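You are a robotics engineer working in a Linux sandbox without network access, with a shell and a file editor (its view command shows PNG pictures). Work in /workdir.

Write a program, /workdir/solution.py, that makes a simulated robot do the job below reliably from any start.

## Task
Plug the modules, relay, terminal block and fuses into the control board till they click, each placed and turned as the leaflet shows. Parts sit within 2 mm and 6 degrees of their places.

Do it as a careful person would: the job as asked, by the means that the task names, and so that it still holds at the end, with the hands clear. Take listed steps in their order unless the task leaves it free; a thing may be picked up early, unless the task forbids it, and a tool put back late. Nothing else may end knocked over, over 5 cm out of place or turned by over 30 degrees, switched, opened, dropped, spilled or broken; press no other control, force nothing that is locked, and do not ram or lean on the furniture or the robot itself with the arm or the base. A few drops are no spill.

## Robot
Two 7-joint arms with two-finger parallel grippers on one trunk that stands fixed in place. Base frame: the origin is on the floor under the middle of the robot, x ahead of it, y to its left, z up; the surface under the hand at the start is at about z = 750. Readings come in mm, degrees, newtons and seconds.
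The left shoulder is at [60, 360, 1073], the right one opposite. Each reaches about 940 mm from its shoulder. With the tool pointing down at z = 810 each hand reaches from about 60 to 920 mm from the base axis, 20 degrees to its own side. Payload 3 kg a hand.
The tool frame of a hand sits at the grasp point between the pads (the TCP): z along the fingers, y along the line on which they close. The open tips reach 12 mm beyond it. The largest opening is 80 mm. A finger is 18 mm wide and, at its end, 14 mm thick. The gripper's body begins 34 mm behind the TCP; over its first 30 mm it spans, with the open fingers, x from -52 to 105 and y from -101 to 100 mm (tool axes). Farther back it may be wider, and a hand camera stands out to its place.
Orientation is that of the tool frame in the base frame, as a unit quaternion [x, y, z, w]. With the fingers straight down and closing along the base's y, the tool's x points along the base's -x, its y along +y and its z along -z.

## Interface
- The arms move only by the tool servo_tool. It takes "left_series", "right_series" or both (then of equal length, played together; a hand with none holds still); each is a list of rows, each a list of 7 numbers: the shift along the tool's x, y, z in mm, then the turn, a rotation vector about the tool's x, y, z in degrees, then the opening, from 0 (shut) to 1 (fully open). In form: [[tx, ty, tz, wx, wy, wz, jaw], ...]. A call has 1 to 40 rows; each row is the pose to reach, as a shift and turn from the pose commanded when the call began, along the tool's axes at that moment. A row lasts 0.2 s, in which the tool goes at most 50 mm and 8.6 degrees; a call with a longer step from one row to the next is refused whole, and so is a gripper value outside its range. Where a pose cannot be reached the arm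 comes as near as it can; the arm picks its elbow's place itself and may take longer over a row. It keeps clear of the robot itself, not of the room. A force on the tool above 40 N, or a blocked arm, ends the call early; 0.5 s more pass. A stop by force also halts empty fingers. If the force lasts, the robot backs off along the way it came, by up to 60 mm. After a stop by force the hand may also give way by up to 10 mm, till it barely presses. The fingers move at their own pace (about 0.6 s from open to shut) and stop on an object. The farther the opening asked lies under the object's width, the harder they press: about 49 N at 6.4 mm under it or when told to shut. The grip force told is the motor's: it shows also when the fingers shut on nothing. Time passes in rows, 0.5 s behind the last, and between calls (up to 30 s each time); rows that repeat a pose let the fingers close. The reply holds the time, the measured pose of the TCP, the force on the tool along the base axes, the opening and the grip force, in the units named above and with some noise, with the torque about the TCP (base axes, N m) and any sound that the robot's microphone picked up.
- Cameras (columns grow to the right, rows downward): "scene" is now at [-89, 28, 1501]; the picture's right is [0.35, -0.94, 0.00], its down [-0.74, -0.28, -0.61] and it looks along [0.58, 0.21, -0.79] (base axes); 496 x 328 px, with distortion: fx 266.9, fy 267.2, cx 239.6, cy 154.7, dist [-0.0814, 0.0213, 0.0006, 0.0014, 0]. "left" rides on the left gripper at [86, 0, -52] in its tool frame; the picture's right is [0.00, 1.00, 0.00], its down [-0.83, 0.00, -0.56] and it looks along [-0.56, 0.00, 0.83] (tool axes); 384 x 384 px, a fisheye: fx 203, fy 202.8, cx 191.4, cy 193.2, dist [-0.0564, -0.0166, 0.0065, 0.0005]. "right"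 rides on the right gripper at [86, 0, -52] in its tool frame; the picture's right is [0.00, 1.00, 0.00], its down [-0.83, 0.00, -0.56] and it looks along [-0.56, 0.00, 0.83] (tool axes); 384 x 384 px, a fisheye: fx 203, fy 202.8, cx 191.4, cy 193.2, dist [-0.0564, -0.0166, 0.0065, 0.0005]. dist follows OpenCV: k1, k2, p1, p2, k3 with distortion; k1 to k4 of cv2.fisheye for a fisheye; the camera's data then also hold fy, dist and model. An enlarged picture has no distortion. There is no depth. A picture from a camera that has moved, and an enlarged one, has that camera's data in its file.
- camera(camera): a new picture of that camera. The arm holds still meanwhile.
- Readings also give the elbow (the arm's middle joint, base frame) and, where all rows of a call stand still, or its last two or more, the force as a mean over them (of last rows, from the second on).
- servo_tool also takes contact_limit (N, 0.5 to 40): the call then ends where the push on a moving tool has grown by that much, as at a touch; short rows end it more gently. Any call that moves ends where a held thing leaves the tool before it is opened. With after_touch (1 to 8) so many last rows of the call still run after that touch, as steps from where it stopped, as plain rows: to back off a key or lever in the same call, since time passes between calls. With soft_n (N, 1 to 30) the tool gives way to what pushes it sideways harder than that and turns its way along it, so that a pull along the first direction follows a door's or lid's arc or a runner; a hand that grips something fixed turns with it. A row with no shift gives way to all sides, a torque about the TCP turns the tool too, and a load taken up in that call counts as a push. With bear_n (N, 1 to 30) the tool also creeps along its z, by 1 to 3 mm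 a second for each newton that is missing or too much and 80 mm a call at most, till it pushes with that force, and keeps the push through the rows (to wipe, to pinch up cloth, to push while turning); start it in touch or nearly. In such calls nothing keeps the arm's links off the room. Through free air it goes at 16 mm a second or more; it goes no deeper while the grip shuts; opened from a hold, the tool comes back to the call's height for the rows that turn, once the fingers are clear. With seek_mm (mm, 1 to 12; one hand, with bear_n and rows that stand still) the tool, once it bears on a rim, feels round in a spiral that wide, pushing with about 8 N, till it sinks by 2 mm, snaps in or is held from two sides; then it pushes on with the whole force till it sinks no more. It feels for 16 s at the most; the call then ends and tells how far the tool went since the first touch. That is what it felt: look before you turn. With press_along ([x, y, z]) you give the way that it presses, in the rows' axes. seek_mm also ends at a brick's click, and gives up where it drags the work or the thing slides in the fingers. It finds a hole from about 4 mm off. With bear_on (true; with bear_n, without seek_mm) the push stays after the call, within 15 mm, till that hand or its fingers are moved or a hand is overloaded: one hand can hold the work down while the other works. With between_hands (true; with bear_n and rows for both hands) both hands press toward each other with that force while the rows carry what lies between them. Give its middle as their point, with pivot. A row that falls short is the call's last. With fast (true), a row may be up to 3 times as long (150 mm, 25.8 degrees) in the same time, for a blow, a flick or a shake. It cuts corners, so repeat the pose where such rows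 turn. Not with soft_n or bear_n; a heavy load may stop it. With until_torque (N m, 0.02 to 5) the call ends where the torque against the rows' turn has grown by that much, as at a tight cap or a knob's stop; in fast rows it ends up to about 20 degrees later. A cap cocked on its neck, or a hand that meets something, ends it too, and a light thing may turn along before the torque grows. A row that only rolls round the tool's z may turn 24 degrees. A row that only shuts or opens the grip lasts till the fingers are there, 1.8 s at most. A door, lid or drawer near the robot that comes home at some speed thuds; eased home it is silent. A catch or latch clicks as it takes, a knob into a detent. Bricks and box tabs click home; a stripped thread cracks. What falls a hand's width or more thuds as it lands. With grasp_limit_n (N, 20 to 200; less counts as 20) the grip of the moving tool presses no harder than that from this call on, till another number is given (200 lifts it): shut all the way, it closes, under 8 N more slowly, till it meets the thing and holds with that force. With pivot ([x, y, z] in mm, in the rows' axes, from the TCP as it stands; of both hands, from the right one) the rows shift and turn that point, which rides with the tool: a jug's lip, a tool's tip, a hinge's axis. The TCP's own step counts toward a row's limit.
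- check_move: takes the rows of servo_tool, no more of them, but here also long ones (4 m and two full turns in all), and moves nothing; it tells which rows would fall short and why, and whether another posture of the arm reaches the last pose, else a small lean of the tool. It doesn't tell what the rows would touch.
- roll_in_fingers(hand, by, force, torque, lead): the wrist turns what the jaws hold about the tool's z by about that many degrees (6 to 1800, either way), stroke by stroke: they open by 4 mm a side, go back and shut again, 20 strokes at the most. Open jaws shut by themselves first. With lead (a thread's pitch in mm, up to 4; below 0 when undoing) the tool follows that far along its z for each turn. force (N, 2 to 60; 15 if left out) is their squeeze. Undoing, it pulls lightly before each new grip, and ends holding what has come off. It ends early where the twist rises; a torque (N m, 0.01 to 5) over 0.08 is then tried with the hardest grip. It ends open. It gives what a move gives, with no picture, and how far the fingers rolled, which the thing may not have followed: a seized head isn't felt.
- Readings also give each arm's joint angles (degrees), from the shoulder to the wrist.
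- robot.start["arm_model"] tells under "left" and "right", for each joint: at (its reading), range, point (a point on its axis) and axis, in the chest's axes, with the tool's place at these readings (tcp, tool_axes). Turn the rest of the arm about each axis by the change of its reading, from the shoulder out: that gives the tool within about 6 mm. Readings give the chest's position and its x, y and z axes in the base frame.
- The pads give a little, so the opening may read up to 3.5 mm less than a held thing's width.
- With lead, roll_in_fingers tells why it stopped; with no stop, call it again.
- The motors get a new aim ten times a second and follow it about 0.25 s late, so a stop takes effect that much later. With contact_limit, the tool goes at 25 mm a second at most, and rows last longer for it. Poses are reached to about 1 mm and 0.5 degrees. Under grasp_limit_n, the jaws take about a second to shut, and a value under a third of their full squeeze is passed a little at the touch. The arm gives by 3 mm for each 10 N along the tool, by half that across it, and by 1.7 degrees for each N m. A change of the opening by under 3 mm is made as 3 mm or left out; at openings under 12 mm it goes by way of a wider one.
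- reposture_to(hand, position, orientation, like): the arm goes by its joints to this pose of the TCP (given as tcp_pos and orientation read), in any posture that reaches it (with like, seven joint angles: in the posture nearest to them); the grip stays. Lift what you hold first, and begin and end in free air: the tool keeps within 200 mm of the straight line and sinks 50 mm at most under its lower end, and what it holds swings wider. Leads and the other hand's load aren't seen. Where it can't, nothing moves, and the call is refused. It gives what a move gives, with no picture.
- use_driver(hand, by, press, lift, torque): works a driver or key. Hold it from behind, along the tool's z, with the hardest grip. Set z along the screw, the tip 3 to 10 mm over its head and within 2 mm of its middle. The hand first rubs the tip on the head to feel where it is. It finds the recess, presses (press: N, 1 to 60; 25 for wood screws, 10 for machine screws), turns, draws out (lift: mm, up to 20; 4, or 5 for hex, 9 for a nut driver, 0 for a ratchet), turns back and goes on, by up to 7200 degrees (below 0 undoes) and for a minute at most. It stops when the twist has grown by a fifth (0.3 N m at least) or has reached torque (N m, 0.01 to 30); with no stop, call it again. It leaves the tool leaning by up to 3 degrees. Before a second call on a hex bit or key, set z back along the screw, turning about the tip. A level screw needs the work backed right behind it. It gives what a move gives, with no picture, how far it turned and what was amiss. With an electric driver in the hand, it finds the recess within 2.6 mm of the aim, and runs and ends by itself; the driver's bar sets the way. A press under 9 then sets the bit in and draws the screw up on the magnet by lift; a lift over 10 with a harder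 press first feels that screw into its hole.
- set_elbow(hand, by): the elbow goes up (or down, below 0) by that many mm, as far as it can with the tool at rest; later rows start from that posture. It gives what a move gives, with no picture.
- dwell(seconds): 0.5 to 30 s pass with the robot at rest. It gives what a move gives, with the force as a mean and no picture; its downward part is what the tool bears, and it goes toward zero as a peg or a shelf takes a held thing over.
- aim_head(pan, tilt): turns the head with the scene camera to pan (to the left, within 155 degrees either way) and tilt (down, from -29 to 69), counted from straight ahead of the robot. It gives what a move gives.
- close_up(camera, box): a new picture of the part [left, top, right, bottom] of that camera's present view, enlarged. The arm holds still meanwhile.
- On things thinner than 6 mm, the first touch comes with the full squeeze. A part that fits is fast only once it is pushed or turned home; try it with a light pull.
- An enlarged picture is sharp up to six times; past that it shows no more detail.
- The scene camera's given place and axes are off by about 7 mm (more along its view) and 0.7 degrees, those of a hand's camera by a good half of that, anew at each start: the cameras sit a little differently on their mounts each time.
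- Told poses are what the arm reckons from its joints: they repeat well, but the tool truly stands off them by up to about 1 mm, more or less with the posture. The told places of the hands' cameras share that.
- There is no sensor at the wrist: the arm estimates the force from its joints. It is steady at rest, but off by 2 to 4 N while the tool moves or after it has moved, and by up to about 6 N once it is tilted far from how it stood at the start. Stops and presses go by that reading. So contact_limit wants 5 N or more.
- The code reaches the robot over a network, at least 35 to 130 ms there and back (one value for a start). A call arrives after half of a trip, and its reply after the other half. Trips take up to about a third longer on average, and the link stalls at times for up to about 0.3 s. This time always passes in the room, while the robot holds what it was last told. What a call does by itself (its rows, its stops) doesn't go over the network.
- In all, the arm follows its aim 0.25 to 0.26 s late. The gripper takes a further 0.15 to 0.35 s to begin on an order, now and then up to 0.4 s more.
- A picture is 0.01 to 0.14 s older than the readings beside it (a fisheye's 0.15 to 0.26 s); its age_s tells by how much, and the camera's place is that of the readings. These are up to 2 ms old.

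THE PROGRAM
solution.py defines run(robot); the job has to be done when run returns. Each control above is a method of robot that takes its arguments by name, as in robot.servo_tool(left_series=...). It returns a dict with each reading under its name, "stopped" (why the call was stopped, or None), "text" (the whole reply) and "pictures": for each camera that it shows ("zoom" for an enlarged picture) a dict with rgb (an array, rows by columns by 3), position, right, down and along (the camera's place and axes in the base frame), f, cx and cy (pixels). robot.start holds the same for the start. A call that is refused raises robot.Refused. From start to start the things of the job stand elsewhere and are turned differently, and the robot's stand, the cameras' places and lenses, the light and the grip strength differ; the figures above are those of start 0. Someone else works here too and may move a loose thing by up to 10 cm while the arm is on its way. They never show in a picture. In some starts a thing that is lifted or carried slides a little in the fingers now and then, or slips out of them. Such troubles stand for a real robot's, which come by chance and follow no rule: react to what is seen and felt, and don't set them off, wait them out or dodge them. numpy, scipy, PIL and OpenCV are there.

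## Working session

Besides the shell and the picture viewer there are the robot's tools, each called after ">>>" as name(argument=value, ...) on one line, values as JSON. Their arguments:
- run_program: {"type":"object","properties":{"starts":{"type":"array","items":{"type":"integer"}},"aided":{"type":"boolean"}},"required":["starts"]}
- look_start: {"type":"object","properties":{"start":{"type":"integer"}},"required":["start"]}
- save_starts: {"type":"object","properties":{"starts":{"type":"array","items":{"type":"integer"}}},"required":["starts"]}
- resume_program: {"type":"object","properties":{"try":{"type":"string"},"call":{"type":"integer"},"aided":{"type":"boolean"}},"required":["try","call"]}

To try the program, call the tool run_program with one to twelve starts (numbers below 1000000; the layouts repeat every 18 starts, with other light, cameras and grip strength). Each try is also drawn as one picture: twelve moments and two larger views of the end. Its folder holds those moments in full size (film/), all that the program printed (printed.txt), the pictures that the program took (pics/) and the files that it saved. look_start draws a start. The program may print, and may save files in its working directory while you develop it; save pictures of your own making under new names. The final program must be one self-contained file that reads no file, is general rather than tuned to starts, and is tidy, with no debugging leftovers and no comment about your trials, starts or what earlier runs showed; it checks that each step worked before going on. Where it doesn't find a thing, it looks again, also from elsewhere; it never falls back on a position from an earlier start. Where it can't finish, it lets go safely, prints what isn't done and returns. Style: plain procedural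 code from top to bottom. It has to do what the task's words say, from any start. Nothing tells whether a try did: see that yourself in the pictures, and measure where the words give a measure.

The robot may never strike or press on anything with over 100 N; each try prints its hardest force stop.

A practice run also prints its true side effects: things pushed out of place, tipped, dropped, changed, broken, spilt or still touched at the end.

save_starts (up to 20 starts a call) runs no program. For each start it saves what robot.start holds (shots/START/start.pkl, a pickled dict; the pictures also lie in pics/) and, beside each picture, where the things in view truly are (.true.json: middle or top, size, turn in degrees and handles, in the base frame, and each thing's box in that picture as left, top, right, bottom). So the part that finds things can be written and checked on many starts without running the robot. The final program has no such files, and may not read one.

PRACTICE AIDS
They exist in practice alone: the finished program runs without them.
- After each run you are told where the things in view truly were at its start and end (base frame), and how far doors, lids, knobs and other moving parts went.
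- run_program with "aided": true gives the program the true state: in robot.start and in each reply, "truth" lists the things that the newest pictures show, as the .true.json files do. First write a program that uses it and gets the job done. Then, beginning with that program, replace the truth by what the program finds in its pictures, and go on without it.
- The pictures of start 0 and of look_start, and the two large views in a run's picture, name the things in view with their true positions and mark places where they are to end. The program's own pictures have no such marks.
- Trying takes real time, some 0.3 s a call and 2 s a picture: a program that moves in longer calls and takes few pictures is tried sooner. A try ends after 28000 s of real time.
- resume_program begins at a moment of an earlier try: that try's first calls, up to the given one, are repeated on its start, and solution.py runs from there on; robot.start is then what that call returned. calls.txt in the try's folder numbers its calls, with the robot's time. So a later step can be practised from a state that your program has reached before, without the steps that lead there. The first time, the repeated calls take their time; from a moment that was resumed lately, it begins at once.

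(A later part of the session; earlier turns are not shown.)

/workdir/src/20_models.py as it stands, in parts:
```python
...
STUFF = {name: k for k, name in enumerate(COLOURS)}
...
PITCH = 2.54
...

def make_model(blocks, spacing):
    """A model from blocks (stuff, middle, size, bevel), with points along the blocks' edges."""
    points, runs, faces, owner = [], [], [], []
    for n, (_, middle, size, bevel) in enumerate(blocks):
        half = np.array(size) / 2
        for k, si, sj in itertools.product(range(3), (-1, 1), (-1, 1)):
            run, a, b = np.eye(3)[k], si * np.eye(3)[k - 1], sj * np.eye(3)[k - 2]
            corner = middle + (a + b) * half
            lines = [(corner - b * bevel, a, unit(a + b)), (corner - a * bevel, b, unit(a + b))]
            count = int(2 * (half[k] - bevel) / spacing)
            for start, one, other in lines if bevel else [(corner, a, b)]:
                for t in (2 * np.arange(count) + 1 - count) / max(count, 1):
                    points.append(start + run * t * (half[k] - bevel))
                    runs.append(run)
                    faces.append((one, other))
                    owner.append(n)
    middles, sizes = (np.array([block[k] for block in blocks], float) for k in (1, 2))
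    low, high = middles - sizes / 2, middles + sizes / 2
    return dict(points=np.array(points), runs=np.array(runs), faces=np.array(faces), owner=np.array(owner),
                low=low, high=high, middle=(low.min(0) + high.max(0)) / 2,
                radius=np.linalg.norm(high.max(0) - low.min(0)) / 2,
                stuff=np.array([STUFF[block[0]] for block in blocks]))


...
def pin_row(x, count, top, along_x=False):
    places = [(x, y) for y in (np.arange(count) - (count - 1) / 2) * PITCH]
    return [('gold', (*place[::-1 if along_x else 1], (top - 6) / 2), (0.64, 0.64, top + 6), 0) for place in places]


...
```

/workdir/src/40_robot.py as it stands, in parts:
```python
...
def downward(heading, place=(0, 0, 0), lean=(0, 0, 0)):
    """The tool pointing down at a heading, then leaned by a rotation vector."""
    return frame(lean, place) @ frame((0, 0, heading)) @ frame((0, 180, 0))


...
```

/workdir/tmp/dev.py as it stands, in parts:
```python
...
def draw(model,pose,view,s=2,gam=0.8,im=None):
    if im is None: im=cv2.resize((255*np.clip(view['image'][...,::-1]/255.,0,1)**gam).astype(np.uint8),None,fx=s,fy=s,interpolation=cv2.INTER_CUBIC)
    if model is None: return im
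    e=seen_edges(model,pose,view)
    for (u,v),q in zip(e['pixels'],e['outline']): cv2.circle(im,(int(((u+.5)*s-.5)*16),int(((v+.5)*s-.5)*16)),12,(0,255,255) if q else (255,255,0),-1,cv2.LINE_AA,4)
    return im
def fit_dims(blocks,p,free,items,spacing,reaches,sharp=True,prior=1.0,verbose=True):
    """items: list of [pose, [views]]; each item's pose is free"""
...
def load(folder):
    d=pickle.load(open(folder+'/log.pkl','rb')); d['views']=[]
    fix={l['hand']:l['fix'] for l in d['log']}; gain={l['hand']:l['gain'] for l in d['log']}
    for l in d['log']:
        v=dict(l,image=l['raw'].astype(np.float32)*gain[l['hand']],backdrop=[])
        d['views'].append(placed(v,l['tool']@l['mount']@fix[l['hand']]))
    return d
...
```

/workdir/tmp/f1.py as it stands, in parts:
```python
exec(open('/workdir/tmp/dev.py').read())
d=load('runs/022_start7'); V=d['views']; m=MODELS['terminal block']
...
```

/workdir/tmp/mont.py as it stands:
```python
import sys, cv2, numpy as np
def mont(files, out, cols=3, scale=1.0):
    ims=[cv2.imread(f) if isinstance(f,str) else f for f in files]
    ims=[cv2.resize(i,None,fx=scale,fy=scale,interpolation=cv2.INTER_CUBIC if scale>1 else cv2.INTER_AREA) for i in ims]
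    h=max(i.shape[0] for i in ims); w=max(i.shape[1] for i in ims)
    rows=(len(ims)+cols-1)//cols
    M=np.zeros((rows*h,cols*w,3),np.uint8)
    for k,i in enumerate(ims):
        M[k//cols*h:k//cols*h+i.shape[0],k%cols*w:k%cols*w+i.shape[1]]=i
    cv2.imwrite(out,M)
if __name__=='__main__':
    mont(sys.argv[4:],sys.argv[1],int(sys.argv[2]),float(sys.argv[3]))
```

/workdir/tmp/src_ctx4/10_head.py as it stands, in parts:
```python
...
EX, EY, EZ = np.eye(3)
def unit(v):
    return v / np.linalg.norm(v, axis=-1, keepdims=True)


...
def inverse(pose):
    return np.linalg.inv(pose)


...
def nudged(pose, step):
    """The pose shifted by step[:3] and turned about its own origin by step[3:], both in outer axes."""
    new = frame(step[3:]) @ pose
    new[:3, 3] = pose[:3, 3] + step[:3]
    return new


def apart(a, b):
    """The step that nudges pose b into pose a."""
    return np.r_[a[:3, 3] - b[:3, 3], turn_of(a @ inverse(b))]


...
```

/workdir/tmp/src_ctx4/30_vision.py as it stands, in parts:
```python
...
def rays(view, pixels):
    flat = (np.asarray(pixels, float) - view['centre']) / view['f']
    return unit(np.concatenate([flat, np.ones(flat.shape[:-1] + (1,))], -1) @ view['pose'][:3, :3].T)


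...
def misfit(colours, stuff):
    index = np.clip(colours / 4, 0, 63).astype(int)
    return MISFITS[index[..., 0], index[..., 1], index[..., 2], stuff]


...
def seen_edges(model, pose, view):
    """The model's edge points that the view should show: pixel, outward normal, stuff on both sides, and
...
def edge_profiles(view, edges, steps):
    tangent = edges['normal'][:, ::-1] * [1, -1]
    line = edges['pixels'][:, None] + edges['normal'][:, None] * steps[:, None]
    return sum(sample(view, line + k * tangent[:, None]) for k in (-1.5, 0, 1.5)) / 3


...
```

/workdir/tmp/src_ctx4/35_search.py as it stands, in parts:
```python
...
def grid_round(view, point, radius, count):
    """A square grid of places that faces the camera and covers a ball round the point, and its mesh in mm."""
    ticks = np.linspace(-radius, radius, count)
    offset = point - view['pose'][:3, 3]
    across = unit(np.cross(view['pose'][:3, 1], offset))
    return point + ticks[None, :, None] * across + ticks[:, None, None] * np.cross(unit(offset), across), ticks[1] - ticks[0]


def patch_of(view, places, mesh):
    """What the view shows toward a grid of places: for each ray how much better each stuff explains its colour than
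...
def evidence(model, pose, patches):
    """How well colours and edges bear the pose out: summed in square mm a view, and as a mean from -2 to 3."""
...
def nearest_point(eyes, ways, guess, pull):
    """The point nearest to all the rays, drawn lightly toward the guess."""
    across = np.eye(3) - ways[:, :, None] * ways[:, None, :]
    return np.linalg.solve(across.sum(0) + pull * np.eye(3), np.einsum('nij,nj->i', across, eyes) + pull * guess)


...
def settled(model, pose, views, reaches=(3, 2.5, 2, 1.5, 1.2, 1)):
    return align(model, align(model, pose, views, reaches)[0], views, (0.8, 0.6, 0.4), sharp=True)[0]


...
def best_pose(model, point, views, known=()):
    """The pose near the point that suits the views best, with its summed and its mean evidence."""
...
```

View /workdir/tmp/a.png

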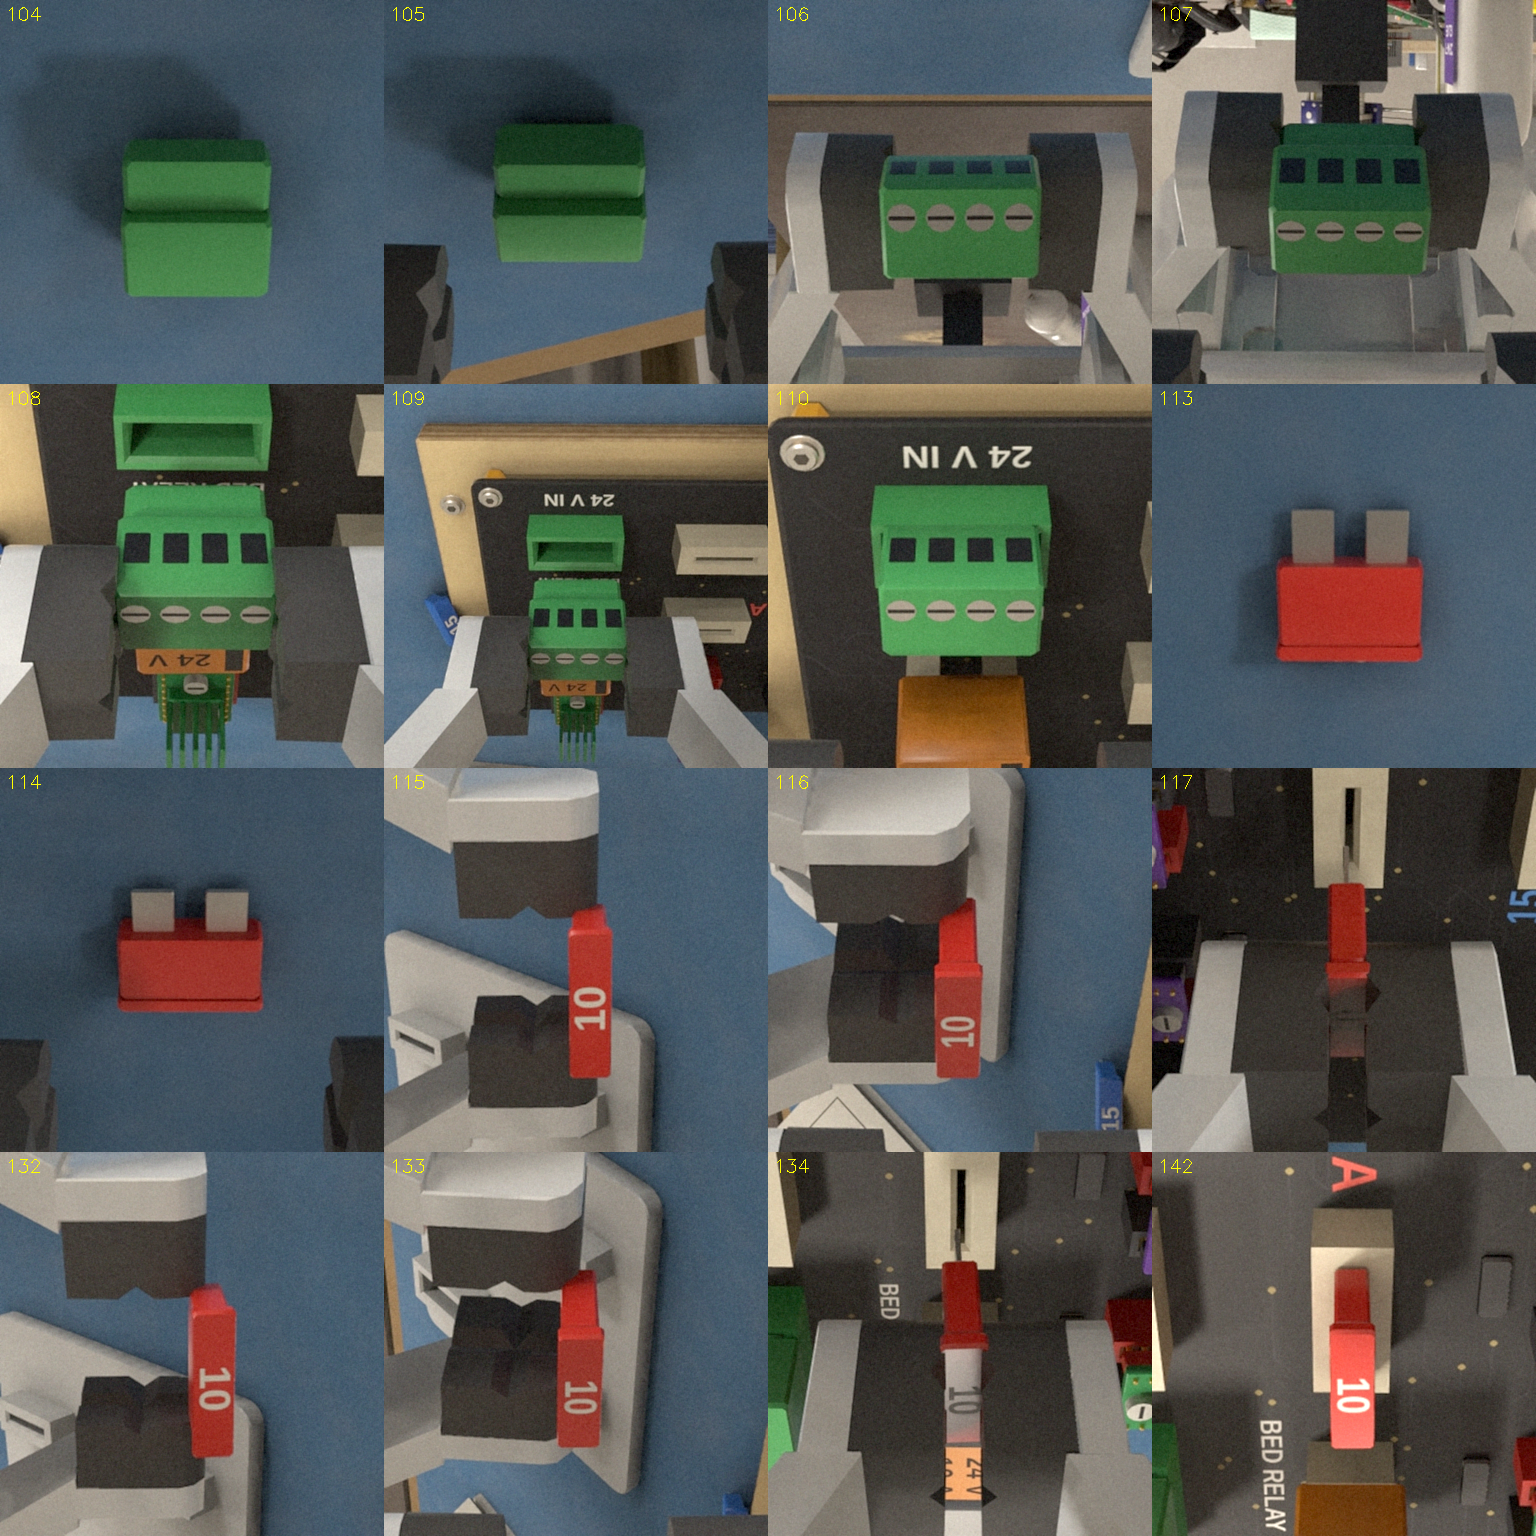

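```bash
cd /workdir && ls shots/1 shots/1/pics runs/022_start1 && python3 - <<'E'
import json,glob,collections
t=json.load(open(glob.glob('shots/1/pics/*left.true.json')[0]))
print(json.dumps(t)[:1500])
r=collections.defaultdict(list)
for s in range(18):
    seen={}
    for f in glob.glob('shots/%d/pics/*.true.json'%s):
        t=json.load(open(f))
        for th in (t if isinstance(t,list) else t['things']): seen[th['name']]=th
    for n,th in seen.items():
        if 'fuse' in n or 'relay' in n: r[n].append(th.get('turn'))
print(dict(r))
E
```

```text
runs/022_start1:
calls.txt
film
film.png
log.pkl
pics
printed.txt
said.txt
solution.py

shots/1:
pics
start.pkl

shots/1/pics:
000_left.json
000_left.png
000_left.true.json
000_right.json
000_right.png
000_right.true.json
000_scene.json
000_scene.png
000_scene.true.json
{"time_s": 0.0, "things": [{"name": "purple driver module", "centre": [601.0, 395.0, 759.0], "size": [15.0, 20.0, 22.0], "yaw": -22.0, "tilt": 100, "foot_top_z": [750.0, 769.0], "box": [206, 188, 217, 197]}, {"name": "purple driver module", "centre": [519.0, 494.0, 759.0], "size": [15.0, 20.0, 22.0], "yaw": 93.0, "tilt": 100, "foot_top_z": [750.0, 769.0], "box": [252, 157, 263, 169]}, {"name": "purple driver module", "centre": [527.0, 37.0, 759.0], "size": [15.0, 20.0, 22.0], "yaw": -86.0, "tilt": 100, "foot_top_z": [750.0, 769.0], "box": [65, 164, 76, 174]}, {"name": "green driver module", "centre": [776.0, 72.0, 759.0], "size": [15.0, 20.0, 22.0], "yaw": -172.0, "tilt": 100, "foot_top_z": [750.0, 769.0], "box": [102, 234, 109, 243]}, {"name": "processor module", "centre": [535.0, 160.0, 760.0], "size": [46.0, 18.0, 16.0], "yaw": 92.0, "tilt": 0, "foot_top_z": [752.0, 768.0], "box": [102, 165, 122, 174]}, {"name": "red blade fuse", "centre": [547.0, 395.0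, 754.0], "size": [19.0, 5.0, 19.0], "yaw": 175.0, "tilt": 87, "foot_top_z": [751.0, 757.0], "box": [209, 168, 218, 176]}, {"name": "blue blade fuse", "centre": [711.0, 176.0, 760.0], "size": [19.0, 5.0, 19.0], "yaw": -154.0, "tilt": 53, "foot_top_z": [749.0, 772.0]}, {"name": "orange relay", "centre": [578.0, 79.0, 760.0], "size": [19.0, 15.0, 21.0], "yaw": 167.0, "tilt": 90, "foot_top_z": [752.0, 767.0], "box": [84, 181, 93, 191]}, {"name": "terminal block", "centre": [588.0, 271.0, 758.0], "size": [21.0, 13.0, 20.0], "yaw
{'red blade fuse': [None, None, None, None, None, None, None, None, None, None, None, None, None, None, None, None, None, None], 'blue blade fuse': [None, None, None, None, None, None, None, None, None, None, None, None, None, None, None, None, None], 'orange relay': [None, None, None, None, None, None, None, None, None, None, None, None, None, None, None, None, None, None]}
```

```bash
cd /workdir
python3 - <<'E'
import re
s=open('src/20_models.py').read()
old=s[s.index("def make_model"):s.index("    middles, sizes =")]
new='''def block_edges(middle, half, bevel, spacing):
    """Points along a block's edges, each with the edge's direction and its two faces. With no bevel it is a disc."""
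    if bevel is None:
        for angle in np.arange(0, 2 * np.pi, spacing / half[0]):
            out = np.array([np.cos(angle), np.sin(angle), 0])
            yield middle + out * half[0] + EZ * half[2], np.cross(EZ, out), (EZ, EZ + out)
        return
    for k, si, sj in itertools.product(range(3), (-1, 1), (-1, 1)):
        run, a, b = np.eye(3)[k], si * np.eye(3)[k - 1], sj * np.eye(3)[k - 2]
        corner, count = middle + (a + b) * half, int(2 * (half[k] - bevel) / spacing)
        lines = [(corner - b * bevel, a, unit(a + b)), (corner - a * bevel, b, unit(a + b))]
        for start, one, other in lines if bevel else [(corner, a, b)]:
            for t in (2 * np.arange(count) + 1 - count) / max(count, 1):
                yield start + run * t * (half[k] - bevel), run, (one, other)


def make_model(blocks, spacing):
    """A model from blocks (stuff, middle, size, bevel), with points along the blocks' edges."""
    owner, points, runs, faces = zip(*((n, *edge) for n, (_, middle, size, bevel) in enumerate(blocks)
                                       for edge in block_edges(middle, np.array(size) / 2, bevel, spacing)))
'''
s=s.replace(old,new)
open('src/20_models.py','w').write(s)
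E
cat > tmp/f2.py <<'E'
exec(open('/workdir/tmp/dev.py').read())
D={s:load('runs/022_start%d'%s) for s in (1,7,12)}
def blocks(p):
    ways=np.arange(-3,4,2)*PITCH
    return ([('green',(0,0,p['h']/2),(p['w'],p['d'],p['h']),p['b']),('green',(0,p['py'],(1-p['ph'])/2),(p['pw'],p['pd'],p['ph']+1),p['b']),
      ('green',(0,p['py'],0),(p['pw']-1,p['pd'],.02),0)]
      +[('steel',(x,p['sy'],p['h']),(p['sd'],p['sd'],.2),None) for x in ways]
      +[('black',(x,-p['d']/2,p['hz']),(p['hw'],.2,p['hh']),0) for x in ways])
p=dict(w=21,d=13,h=12.5,b=.6,py=0,ph=7.6,pw=20,pd=7.9,sy=-2.2,sd=3.7,hz=5,hw=3.3,hh=4)
m=make_model(blocks(p),.5)
def centre(vs):
    ways=np.array([rays(v,np.array([192,192.])) for v in vs]); eyes=np.array([v['pose'][:3,3] for v in vs])
    return nearest_point(eyes,ways,eyes[0]+110*ways[0],1e-4)
items=[]
for s,idx in ((1,[104,105]),(7,[99,100]),(7,[105,106]),(12,[173,174])):
    vs=[D[s]['views'][i] for i in idx]; items.append([best_pose(m,centre(vs),vs)[0],vs])
for s,idx in ((1,[106,107]),(7,[107,108]),(12,[175,176])):
    vs=[D[s]['views'][i] for i in idx]; best=None
    for hd in (90,-90):
        g=vs[1]['tool']@inverse(downward(hd,(0,0,18.5+26)))
        g=settled(m,g,vs); pa=[patch_of(v,*grid_round(v,g[:3,3],28,150)) for v in vs]; e=evidence(m,g,pa)
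        if best is None or e>best[0]: best=(e,g)
    items.append([best[1],vs])
for s,i in ((1,108),(12,177)):
    v=D[s]['views'][i]; best=None
    for hd in (90,-90):
        g=settled(m,v['tool']@inverse(downward(hd,(0,0,18.5))),[v]); e=evidence(m,g,[patch_of(v,*grid_round(v,g[:3,3],28,150))])
        if best is None or e>best[0]: best=(e,g)
    items.append([best[1],[v]])
p=fit_dims(blocks,p,list(p),items,.5,(1,.8,.6,.5,.4,.3,.3,.25))
m=make_model(blocks(p),.5); ims=[]
for pose,vs in items:
    print('tilt %.1f'%np.degrees(np.arccos(pose[2,2])),pose[:3,3])
    ims.append(draw(m,pose,vs[-1],2)[120:660,120:660])
mont(ims,'tmp/a.png',3)
E
python3 tmp/f2.py
```

```text
1 agree 0.74; 0.8 agree 0.75; 0.6 agree 0.72; 0.5 agree 0.70; 0.4 agree 0.68; 0.3 agree 0.64; 0.3 agree 0.63; 0.25 agree 0.61; {'w': 20.76, 'd': 12.11, 'h': 12.0, 'b': -0.0, 'py': -0.15, 'ph': 7.52, 'pw': 19.82, 'pd': 6.77, 'sy': -2.34, 'sd': 3.76, 'hz': 4.46, 'hw': 3.42, 'hh': 4.12}
tilt 89.5 [570.19 138.11 758.2 ]
tilt 89.7 [498.66 163.52 758.44]
tilt 101.0 [498.27 161.56 756.41]
tilt 89.9 [382.83 210.16 757.84]
tilt 53.6 [588.23 191.28 831.03]
tilt 62.4 [488.63 185.8  831.76]
tilt 61.6 [385.73 237.68 830.1 ]
tilt 12.8 [659.37 222.91 795.61]
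tilt 20.3 [455.67 272.41 794.48]
```

View /workdir/tmp/a.png

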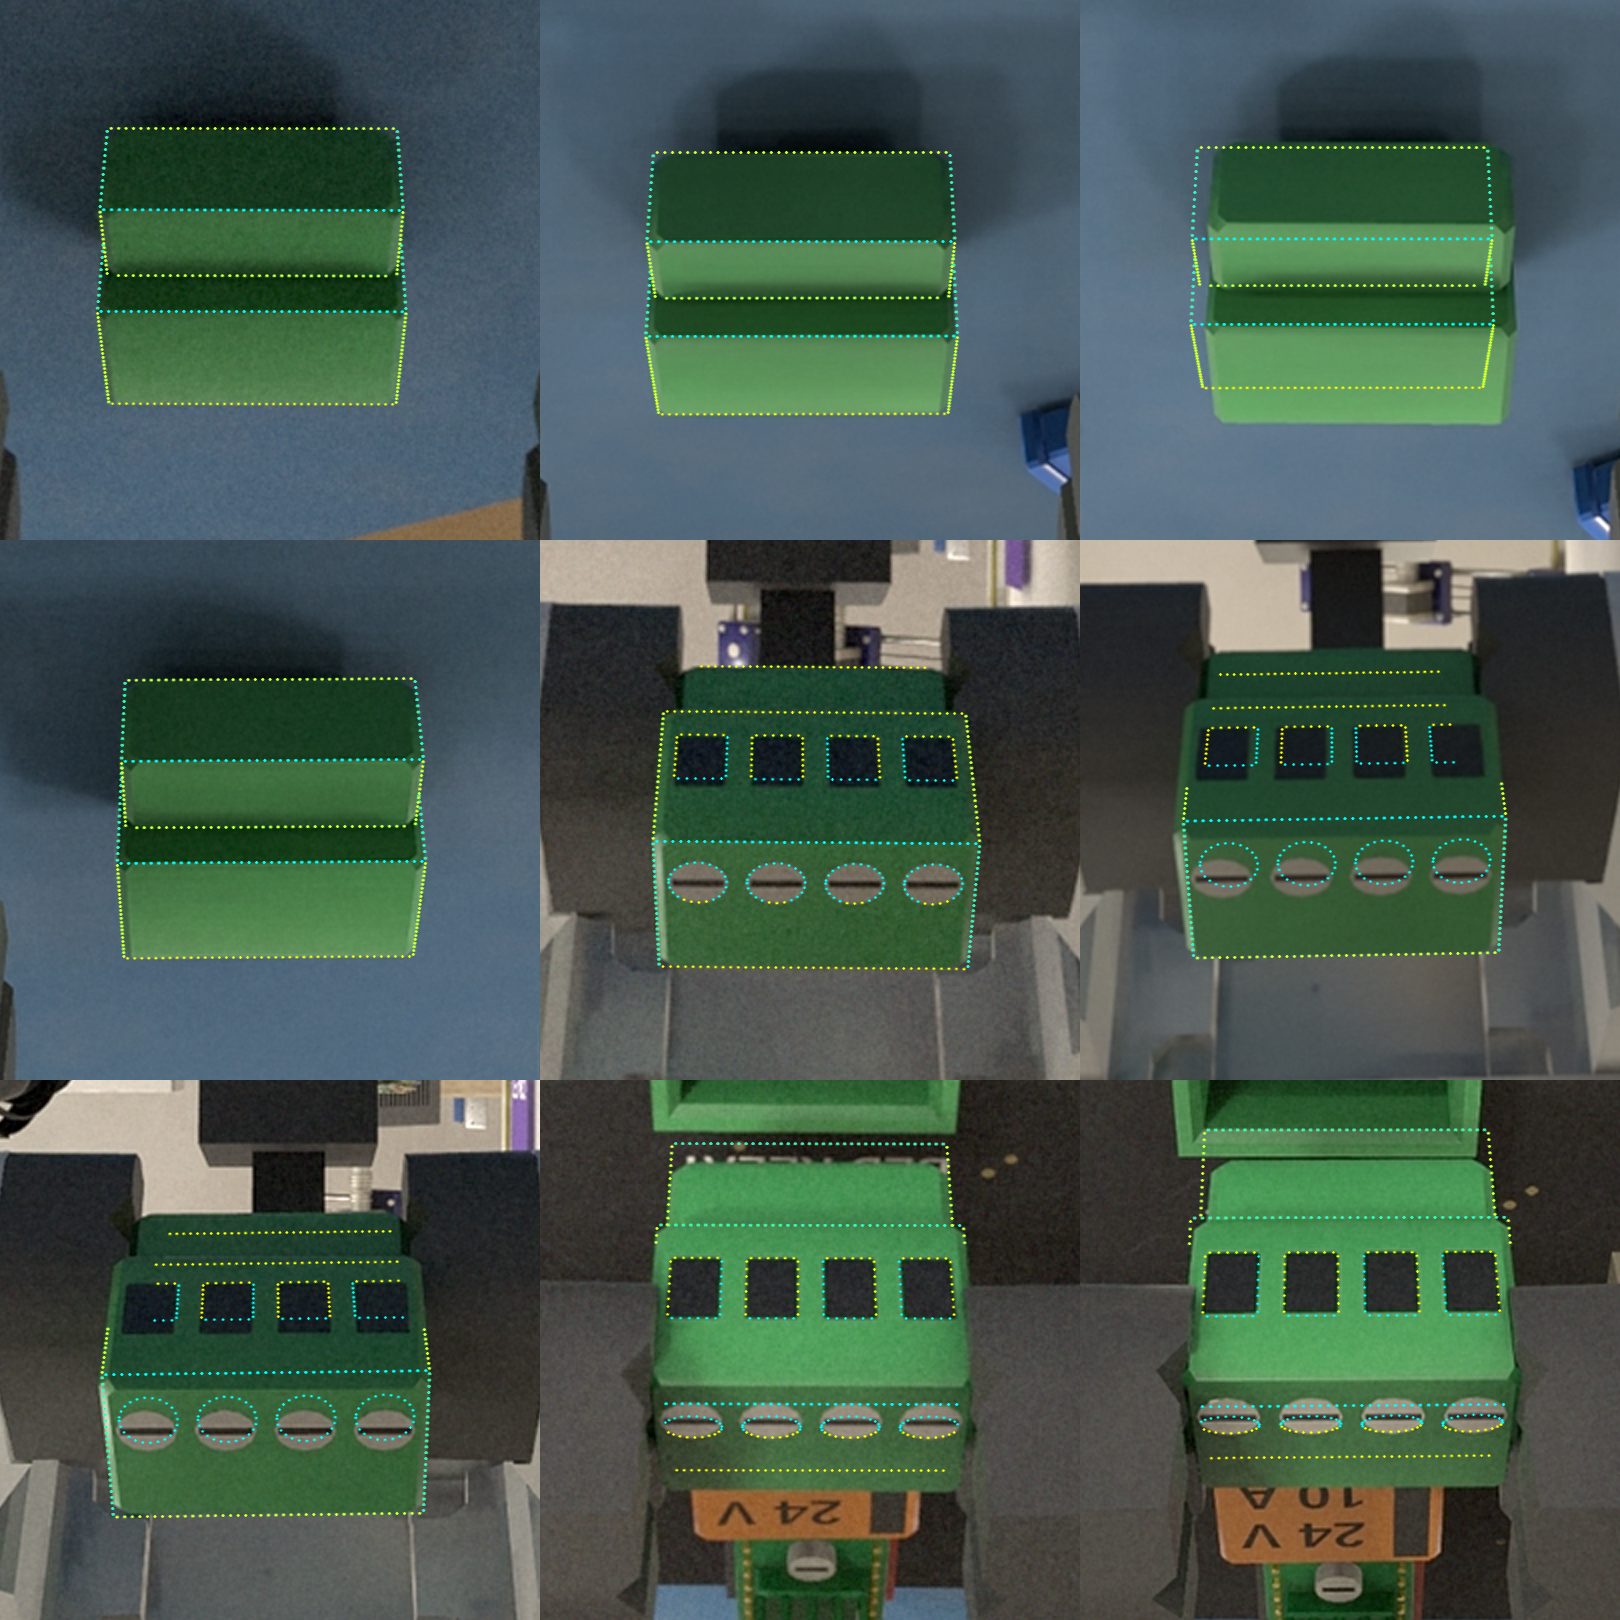

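```bash
cd /workdir && cat >> src/30_vision.py <<'E'


def edge_candidates(model, pose, view, reach):
    """For each edge point that the view should show: how it moves when the pose is nudged, and the offsets (mm) and
    weights of the likeliest edges in the picture within reach of it."""
    edges = seen_edges(model, pose, view)
    edges = {key: value[edges['own'] != STUFF['gold']] for key, value in edges.items()}
    if not len(edges['pick']):
        return np.zeros((0, 6)), np.zeros((0, 6)), np.zeros((0, 6))
    scale = view['f'] / np.linalg.norm(pose[:3, 3] - view['pose'][:3, 3])
    steps = np.arange(-reach * scale - 3, reach * scale + 3, 0.5)
    colours = edge_profiles(view, edges, steps)
    contrast = np.linalg.norm(colours[:, 7:-3] - colours[:, 3:-7], axis=2)
    suits = np.exp(-misfit(colours, edges['own'][:, None]) / 2)
    inner, outer = suits[:, :-10], suits[:, 10:]
    apt = np.where((edges['own'] == edges['beyond'])[:, None], np.minimum(inner, outer), inner * (1.2 - outer))
    weight = np.clip((contrast - 4) / 14, 0, 1) * (0.25 + np.minimum(1.5 * apt, 0.75))
    weight *= contrast >= cv2.dilate(contrast, np.ones((1, 7)))
    best = np.argsort(-weight, axis=1)[:, :6]
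    return edges['slope'] / scale, steps[5:-5][best] / scale, np.take_along_axis(weight, best, 1)


def hunt(model, pose, views, doubt, prior):
    """Aligns the model from many starts round the pose at once, each as far off as the doubt allows, and gives the
    pose in which most edges agree."""
    found = zip(*(edge_candidates(model, pose, view, 3.5) for view in views))
    slope, offsets, weights = (np.concatenate(column).astype(np.float32) for column in found)
    stiff, wish = np.linalg.inv(doubt) * 0.05, apart(prior, pose)
    steps = np.random.default_rng(0).multivariate_normal(np.zeros(6), doubt, 160) * np.linspace(0, 1.2, 160)[:, None]
    products = (slope[:, :, None] * slope[:, None]).reshape(-1, 36)
    for width in (0.5, 0.5, 0.4, 0.4, 0.3, 0.3, 0.2, 0.2, 0.15, 0.15):
        misses = offsets - (steps.astype(np.float32) @ slope.T)[..., None]
        pulls = weights / (1 + (misses / width) ** 2) ** 2
        total = pulls.sum(2) + 0.3
        known = ((1 - 0.3 / total) @ products).reshape(-1, 6, 6) + stiff
        push = ((pulls * misses).sum(2) / total) @ slope + (wish - steps) @ stiff
        steps += 1.5 * np.linalg.solve(known, push[..., None])[..., 0]
    score = pulls.max(2).sum(1) - 20 * ((wish - steps) @ stiff * (wish - steps)).sum(1)
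    return nudged(pose, steps[score.argmax()])


def agreement(model, pose, views):
    """The share of the model's edges that the views bear out."""
    found = zip(*(edge_candidates(model, pose, view, 0.6) for view in views))
    _, offsets, weights = (np.concatenate(column) for column in found)
    return (weights / (1 + (offsets / 0.3) ** 2) ** 2).max(1).sum() / (len(weights) + 10)


def tracked(model, pose, views, doubt):
    """The pose within the doubt of the given one that the views' edges bear out best."""
    found = pose
    for _ in range(3):
        found = hunt(model, found, views, doubt, pose)
    return found
E
cat > tmp/f2.py <<'E'
exec(open('/workdir/tmp/dev.py').read())
import time
D={s:load('runs/022_start%d'%s) for s in (1,7,12)}
def blocks(p):
    ways=np.arange(-3,4,2)*PITCH
    return ([('green',(0,0,p['h']/2),(p['w'],p['d'],p['h']),0),('green',(0,p['py'],-p['ph']/2),(p['pw'],p['pd'],p['ph']),0)]
      +[('steel',(x,p['sy'],p['h']),(p['sd'],p['sd'],.2),None) for x in ways]
      +[('black',(x,-p['d']/2,p['hz']),(p['hw'],.2,p['hh']),0) for x in ways])
p=dict(w=20.76,d=12.11,h=12,py=0,ph=7.5,pw=19.8,pd=6.8,sy=-2.3,sd=3.76,hz=4.3,hw=3.4,hh=4.4)
m=make_model(blocks(p),.7)
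def centre(vs):
    ways=np.array([rays(v,np.array([192,192.])) for v in vs]); eyes=np.array([v['pose'][:3,3] for v in vs])
    return nearest_point(eyes,ways,eyes[0]+110*ways[0],1e-4)
W=np.diag([2.,2,2,6,6,6])**2
items=[]
for s,idx in ((1,[104,105]),(7,[99,100]),(7,[105,106]),(12,[173,174])):
    vs=[D[s]['views'][i] for i in idx]; items.append([tracked(m,best_pose(m,centre(vs),vs)[0],vs,W),vs])
for s,idx,back in ((1,[106,107],26),(7,[107,108],26),(12,[175,176],26),(1,[108],0),(12,[177],0)):
    vs=[D[s]['views'][i] for i in idx]; t=time.time()
    c=[tracked(m,vs[-1]['tool']@inverse(downward(hd,(0,0,18.5+back))),vs,W) for hd in (90,-90)]
    a=[agreement(m,g,vs) for g in c]; print(a,time.time()-t)
    items.append([c[np.argmax(a)],vs])
p=fit_dims(blocks,p,list(p),items,.5,(.8,.6,.5,.4,.3,.3,.25))
m=make_model(blocks(p),.7); ims=[]
for pose,vs in items:
    print('tilt %.1f'%np.degrees(np.arccos(pose[2,2])),pose[:3,3],agreement(m,pose,vs))
    ims.append(draw(m,pose,vs[-1],2)[150:630,150:630])
mont(ims,'tmp/a.png',3)
pickle.dump(items,open('tmp/items_term.pkl','wb'))
E
python3 tmp/f2.py
```

```text
[np.float64(0.5537470131812008), np.float64(0.5095942683870045)] 0.2996706962585449
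[np.float64(0.4376622700755157), np.float64(0.363784920728128)] 0.27430295944213867
[np.float64(0.5527994876831006), np.float64(0.4980608843785287)] 0.2841033935546875
[np.float64(0.5731693314043828), np.float64(0.48107399196010836)] 0.13206720352172852
[np.float64(0.5955825330362374), np.float64(0.5198141797828668)] 0.1321415901184082
0.8 agree 0.91; 0.6 agree 0.89; 0.5 agree 0.88; 0.4 agree 0.87; 0.3 agree 0.84; 0.3 agree 0.83; 0.25 agree 0.81; {'w': 20.67, 'd': 12.6, 'h': 11.98, 'py': 0.12, 'ph': 7.5, 'pw': 19.88, 'pd': 6.75, 'sy': -2.47, 'sd': 3.84, 'hz': 5.03, 'hw': 3.38, 'hh': 4.51}
tilt 89.3 [570.17 138.12 757.95] 0.6624993435376219
tilt 89.6 [498.67 163.5  758.18] 0.7519454151417578
tilt 89.7 [500.22 163.14 758.45] 0.6219744145207594
tilt 89.7 [382.81 210.17 757.57] 0.676846716233236
tilt 52.0 [588.23 191.34 830.85] 0.6080961386209767
tilt 51.5 [488.71 188.35 830.14] 0.4946606796426087
tilt 52.2 [385.96 239.76 828.8 ] 0.6105071309226946
tilt 3.0 [659.53 222.93 796.67] 0.6258208261360547
tilt 5.0 [457.33 272.7  795.08] 0.6799840120047349
```

View /workdir/tmp/a.png

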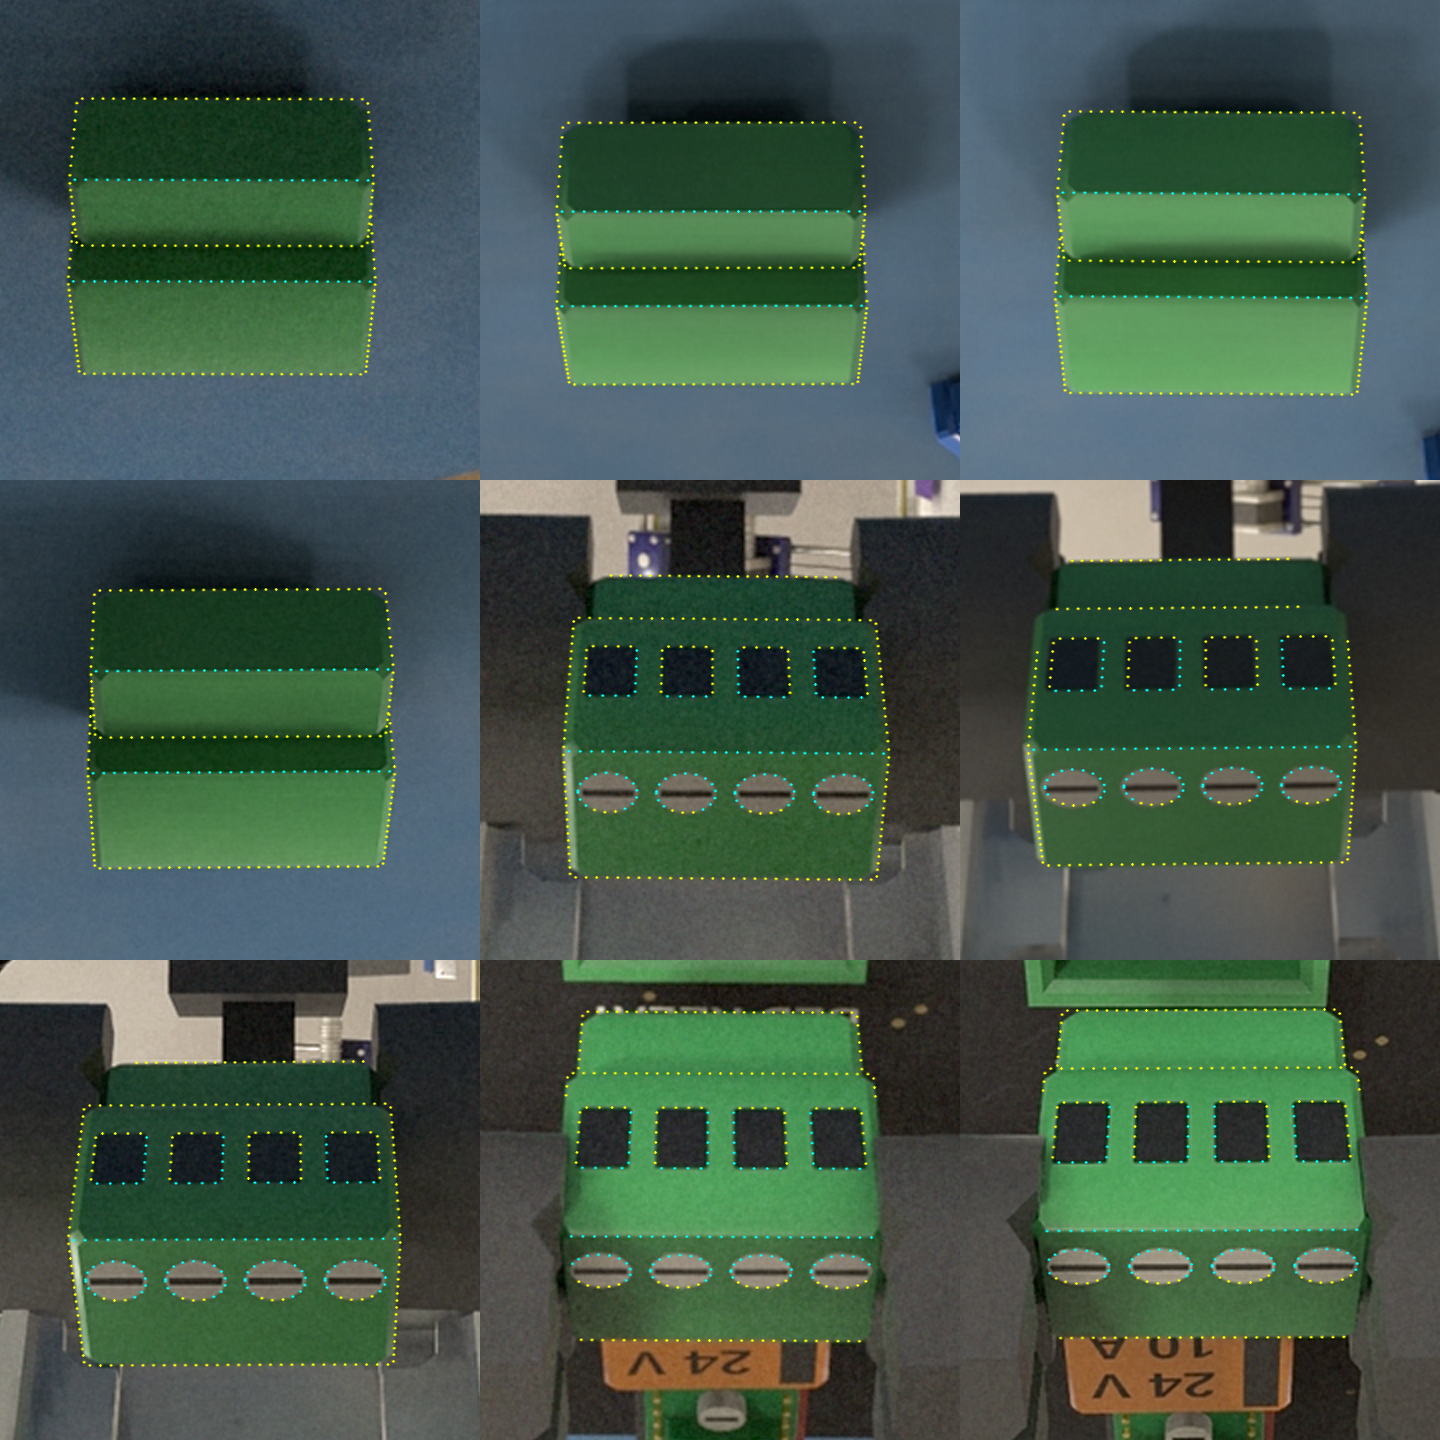

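```bash
cd /workdir && cat > tmp/f3.py <<'E'
exec(open('/workdir/tmp/dev.py').read())
D={s:load('runs/022_start%d'%s) for s in (1,7,11,12)}
W=np.diag([2.,2,2,6,6,6])**2
def centre(vs):
    ways=np.array([rays(v,np.array([192,192.])) for v in vs]); eyes=np.array([v['pose'][:3,3] for v in vs])
    return nearest_point(eyes,ways,eyes[0]+110*ways[0],1e-4)
def gather(m,tip,lying,over,held,heads=(0,90,180,-90)):
    items=[]
    for s,*idx in lying:
        vs=[D[s]['views'][i] for i in idx]; items.append([tracked(m,best_pose(m,centre(vs),vs)[0],vs,W),vs])
    for group,back in ((over,26),(held,0)):
      for s,*idx in group:
        vs=[D[s]['views'][i] for i in idx]
        c=[tracked(m,vs[-1]['tool']@inverse(downward(hd,(0,0,tip+12+back))),vs,W) for hd in heads]
        pa=[patch_of(v,*grid_round(v,c[0][:3,3],m['radius']+10,150)) for v in vs]
        items.append([c[np.argmax([agreement(m,g,vs)+evidence(m,g,pa)[1]/5 for g in c])],vs])
    return items
def show(m,items,crop=(130,650),cols=3):
    ims=[]
    for pose,vs in items:
        print('tilt %.1f ag %.2f'%(np.degrees(np.arccos(pose[2,2])),agreement(m,pose,vs)),end='; ')
        ims.append(draw(m,pose,vs[-1],2)[crop[0]:crop[1],crop[0]:crop[1]])
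    mont(ims,'tmp/a.png',cols)
E
cat > tmp/f4.py <<'E'
exec(open('/workdir/tmp/f3.py').read())
def blocks(p):
    return ([('orange', (0, 0, p['h']/2), (p['w'],p['d'],p['h']), 0), ('black', (p['sx'], 0, p['h']), (p['sw'],p['sd'], 0.1), 0)]
            + pin_row(-6.1, 4, 0) + pin_row(6.1, 2, 0))
p=dict(w=18.7,d=15.1,h=15.1,sx=-6.8,sw=3,sd=13)
m=make_model(blocks(p),.7)
items=gather(m,8,[(1,95,96),(7,89,90),(11,113,114)],[(1,97,98),(7,91,92),(11,115,116)],[(1,99),(7,93),(12,139)])
p=fit_dims(blocks,p,list(p),items,.5,(.8,.6,.5,.4,.3,.3,.25))
show(make_model(blocks(p),.7),items,(150,630))
E
python3 tmp/f4.py
```

```text
0.8 agree 0.92; 0.6 agree 0.90; 0.5 agree 0.85; 0.4 agree 0.81; 0.3 agree 0.75; 0.3 agree 0.75; 0.25 agree 0.70; {'w': 19.11, 'd': 15.17, 'h': 14.96, 'sx': -7.31, 'sw': 3.12, 'sd': 13.23}
tilt 90.8 ag 0.61; tilt 91.2 ag 0.71; tilt 89.5 ag 0.72; tilt 54.4 ag 0.67; tilt 54.6 ag 0.57; tilt 56.2 ag 0.58; tilt 2.8 ag 0.69; tilt 5.2 ag 0.71; tilt 2.1 ag 0.69; 
```

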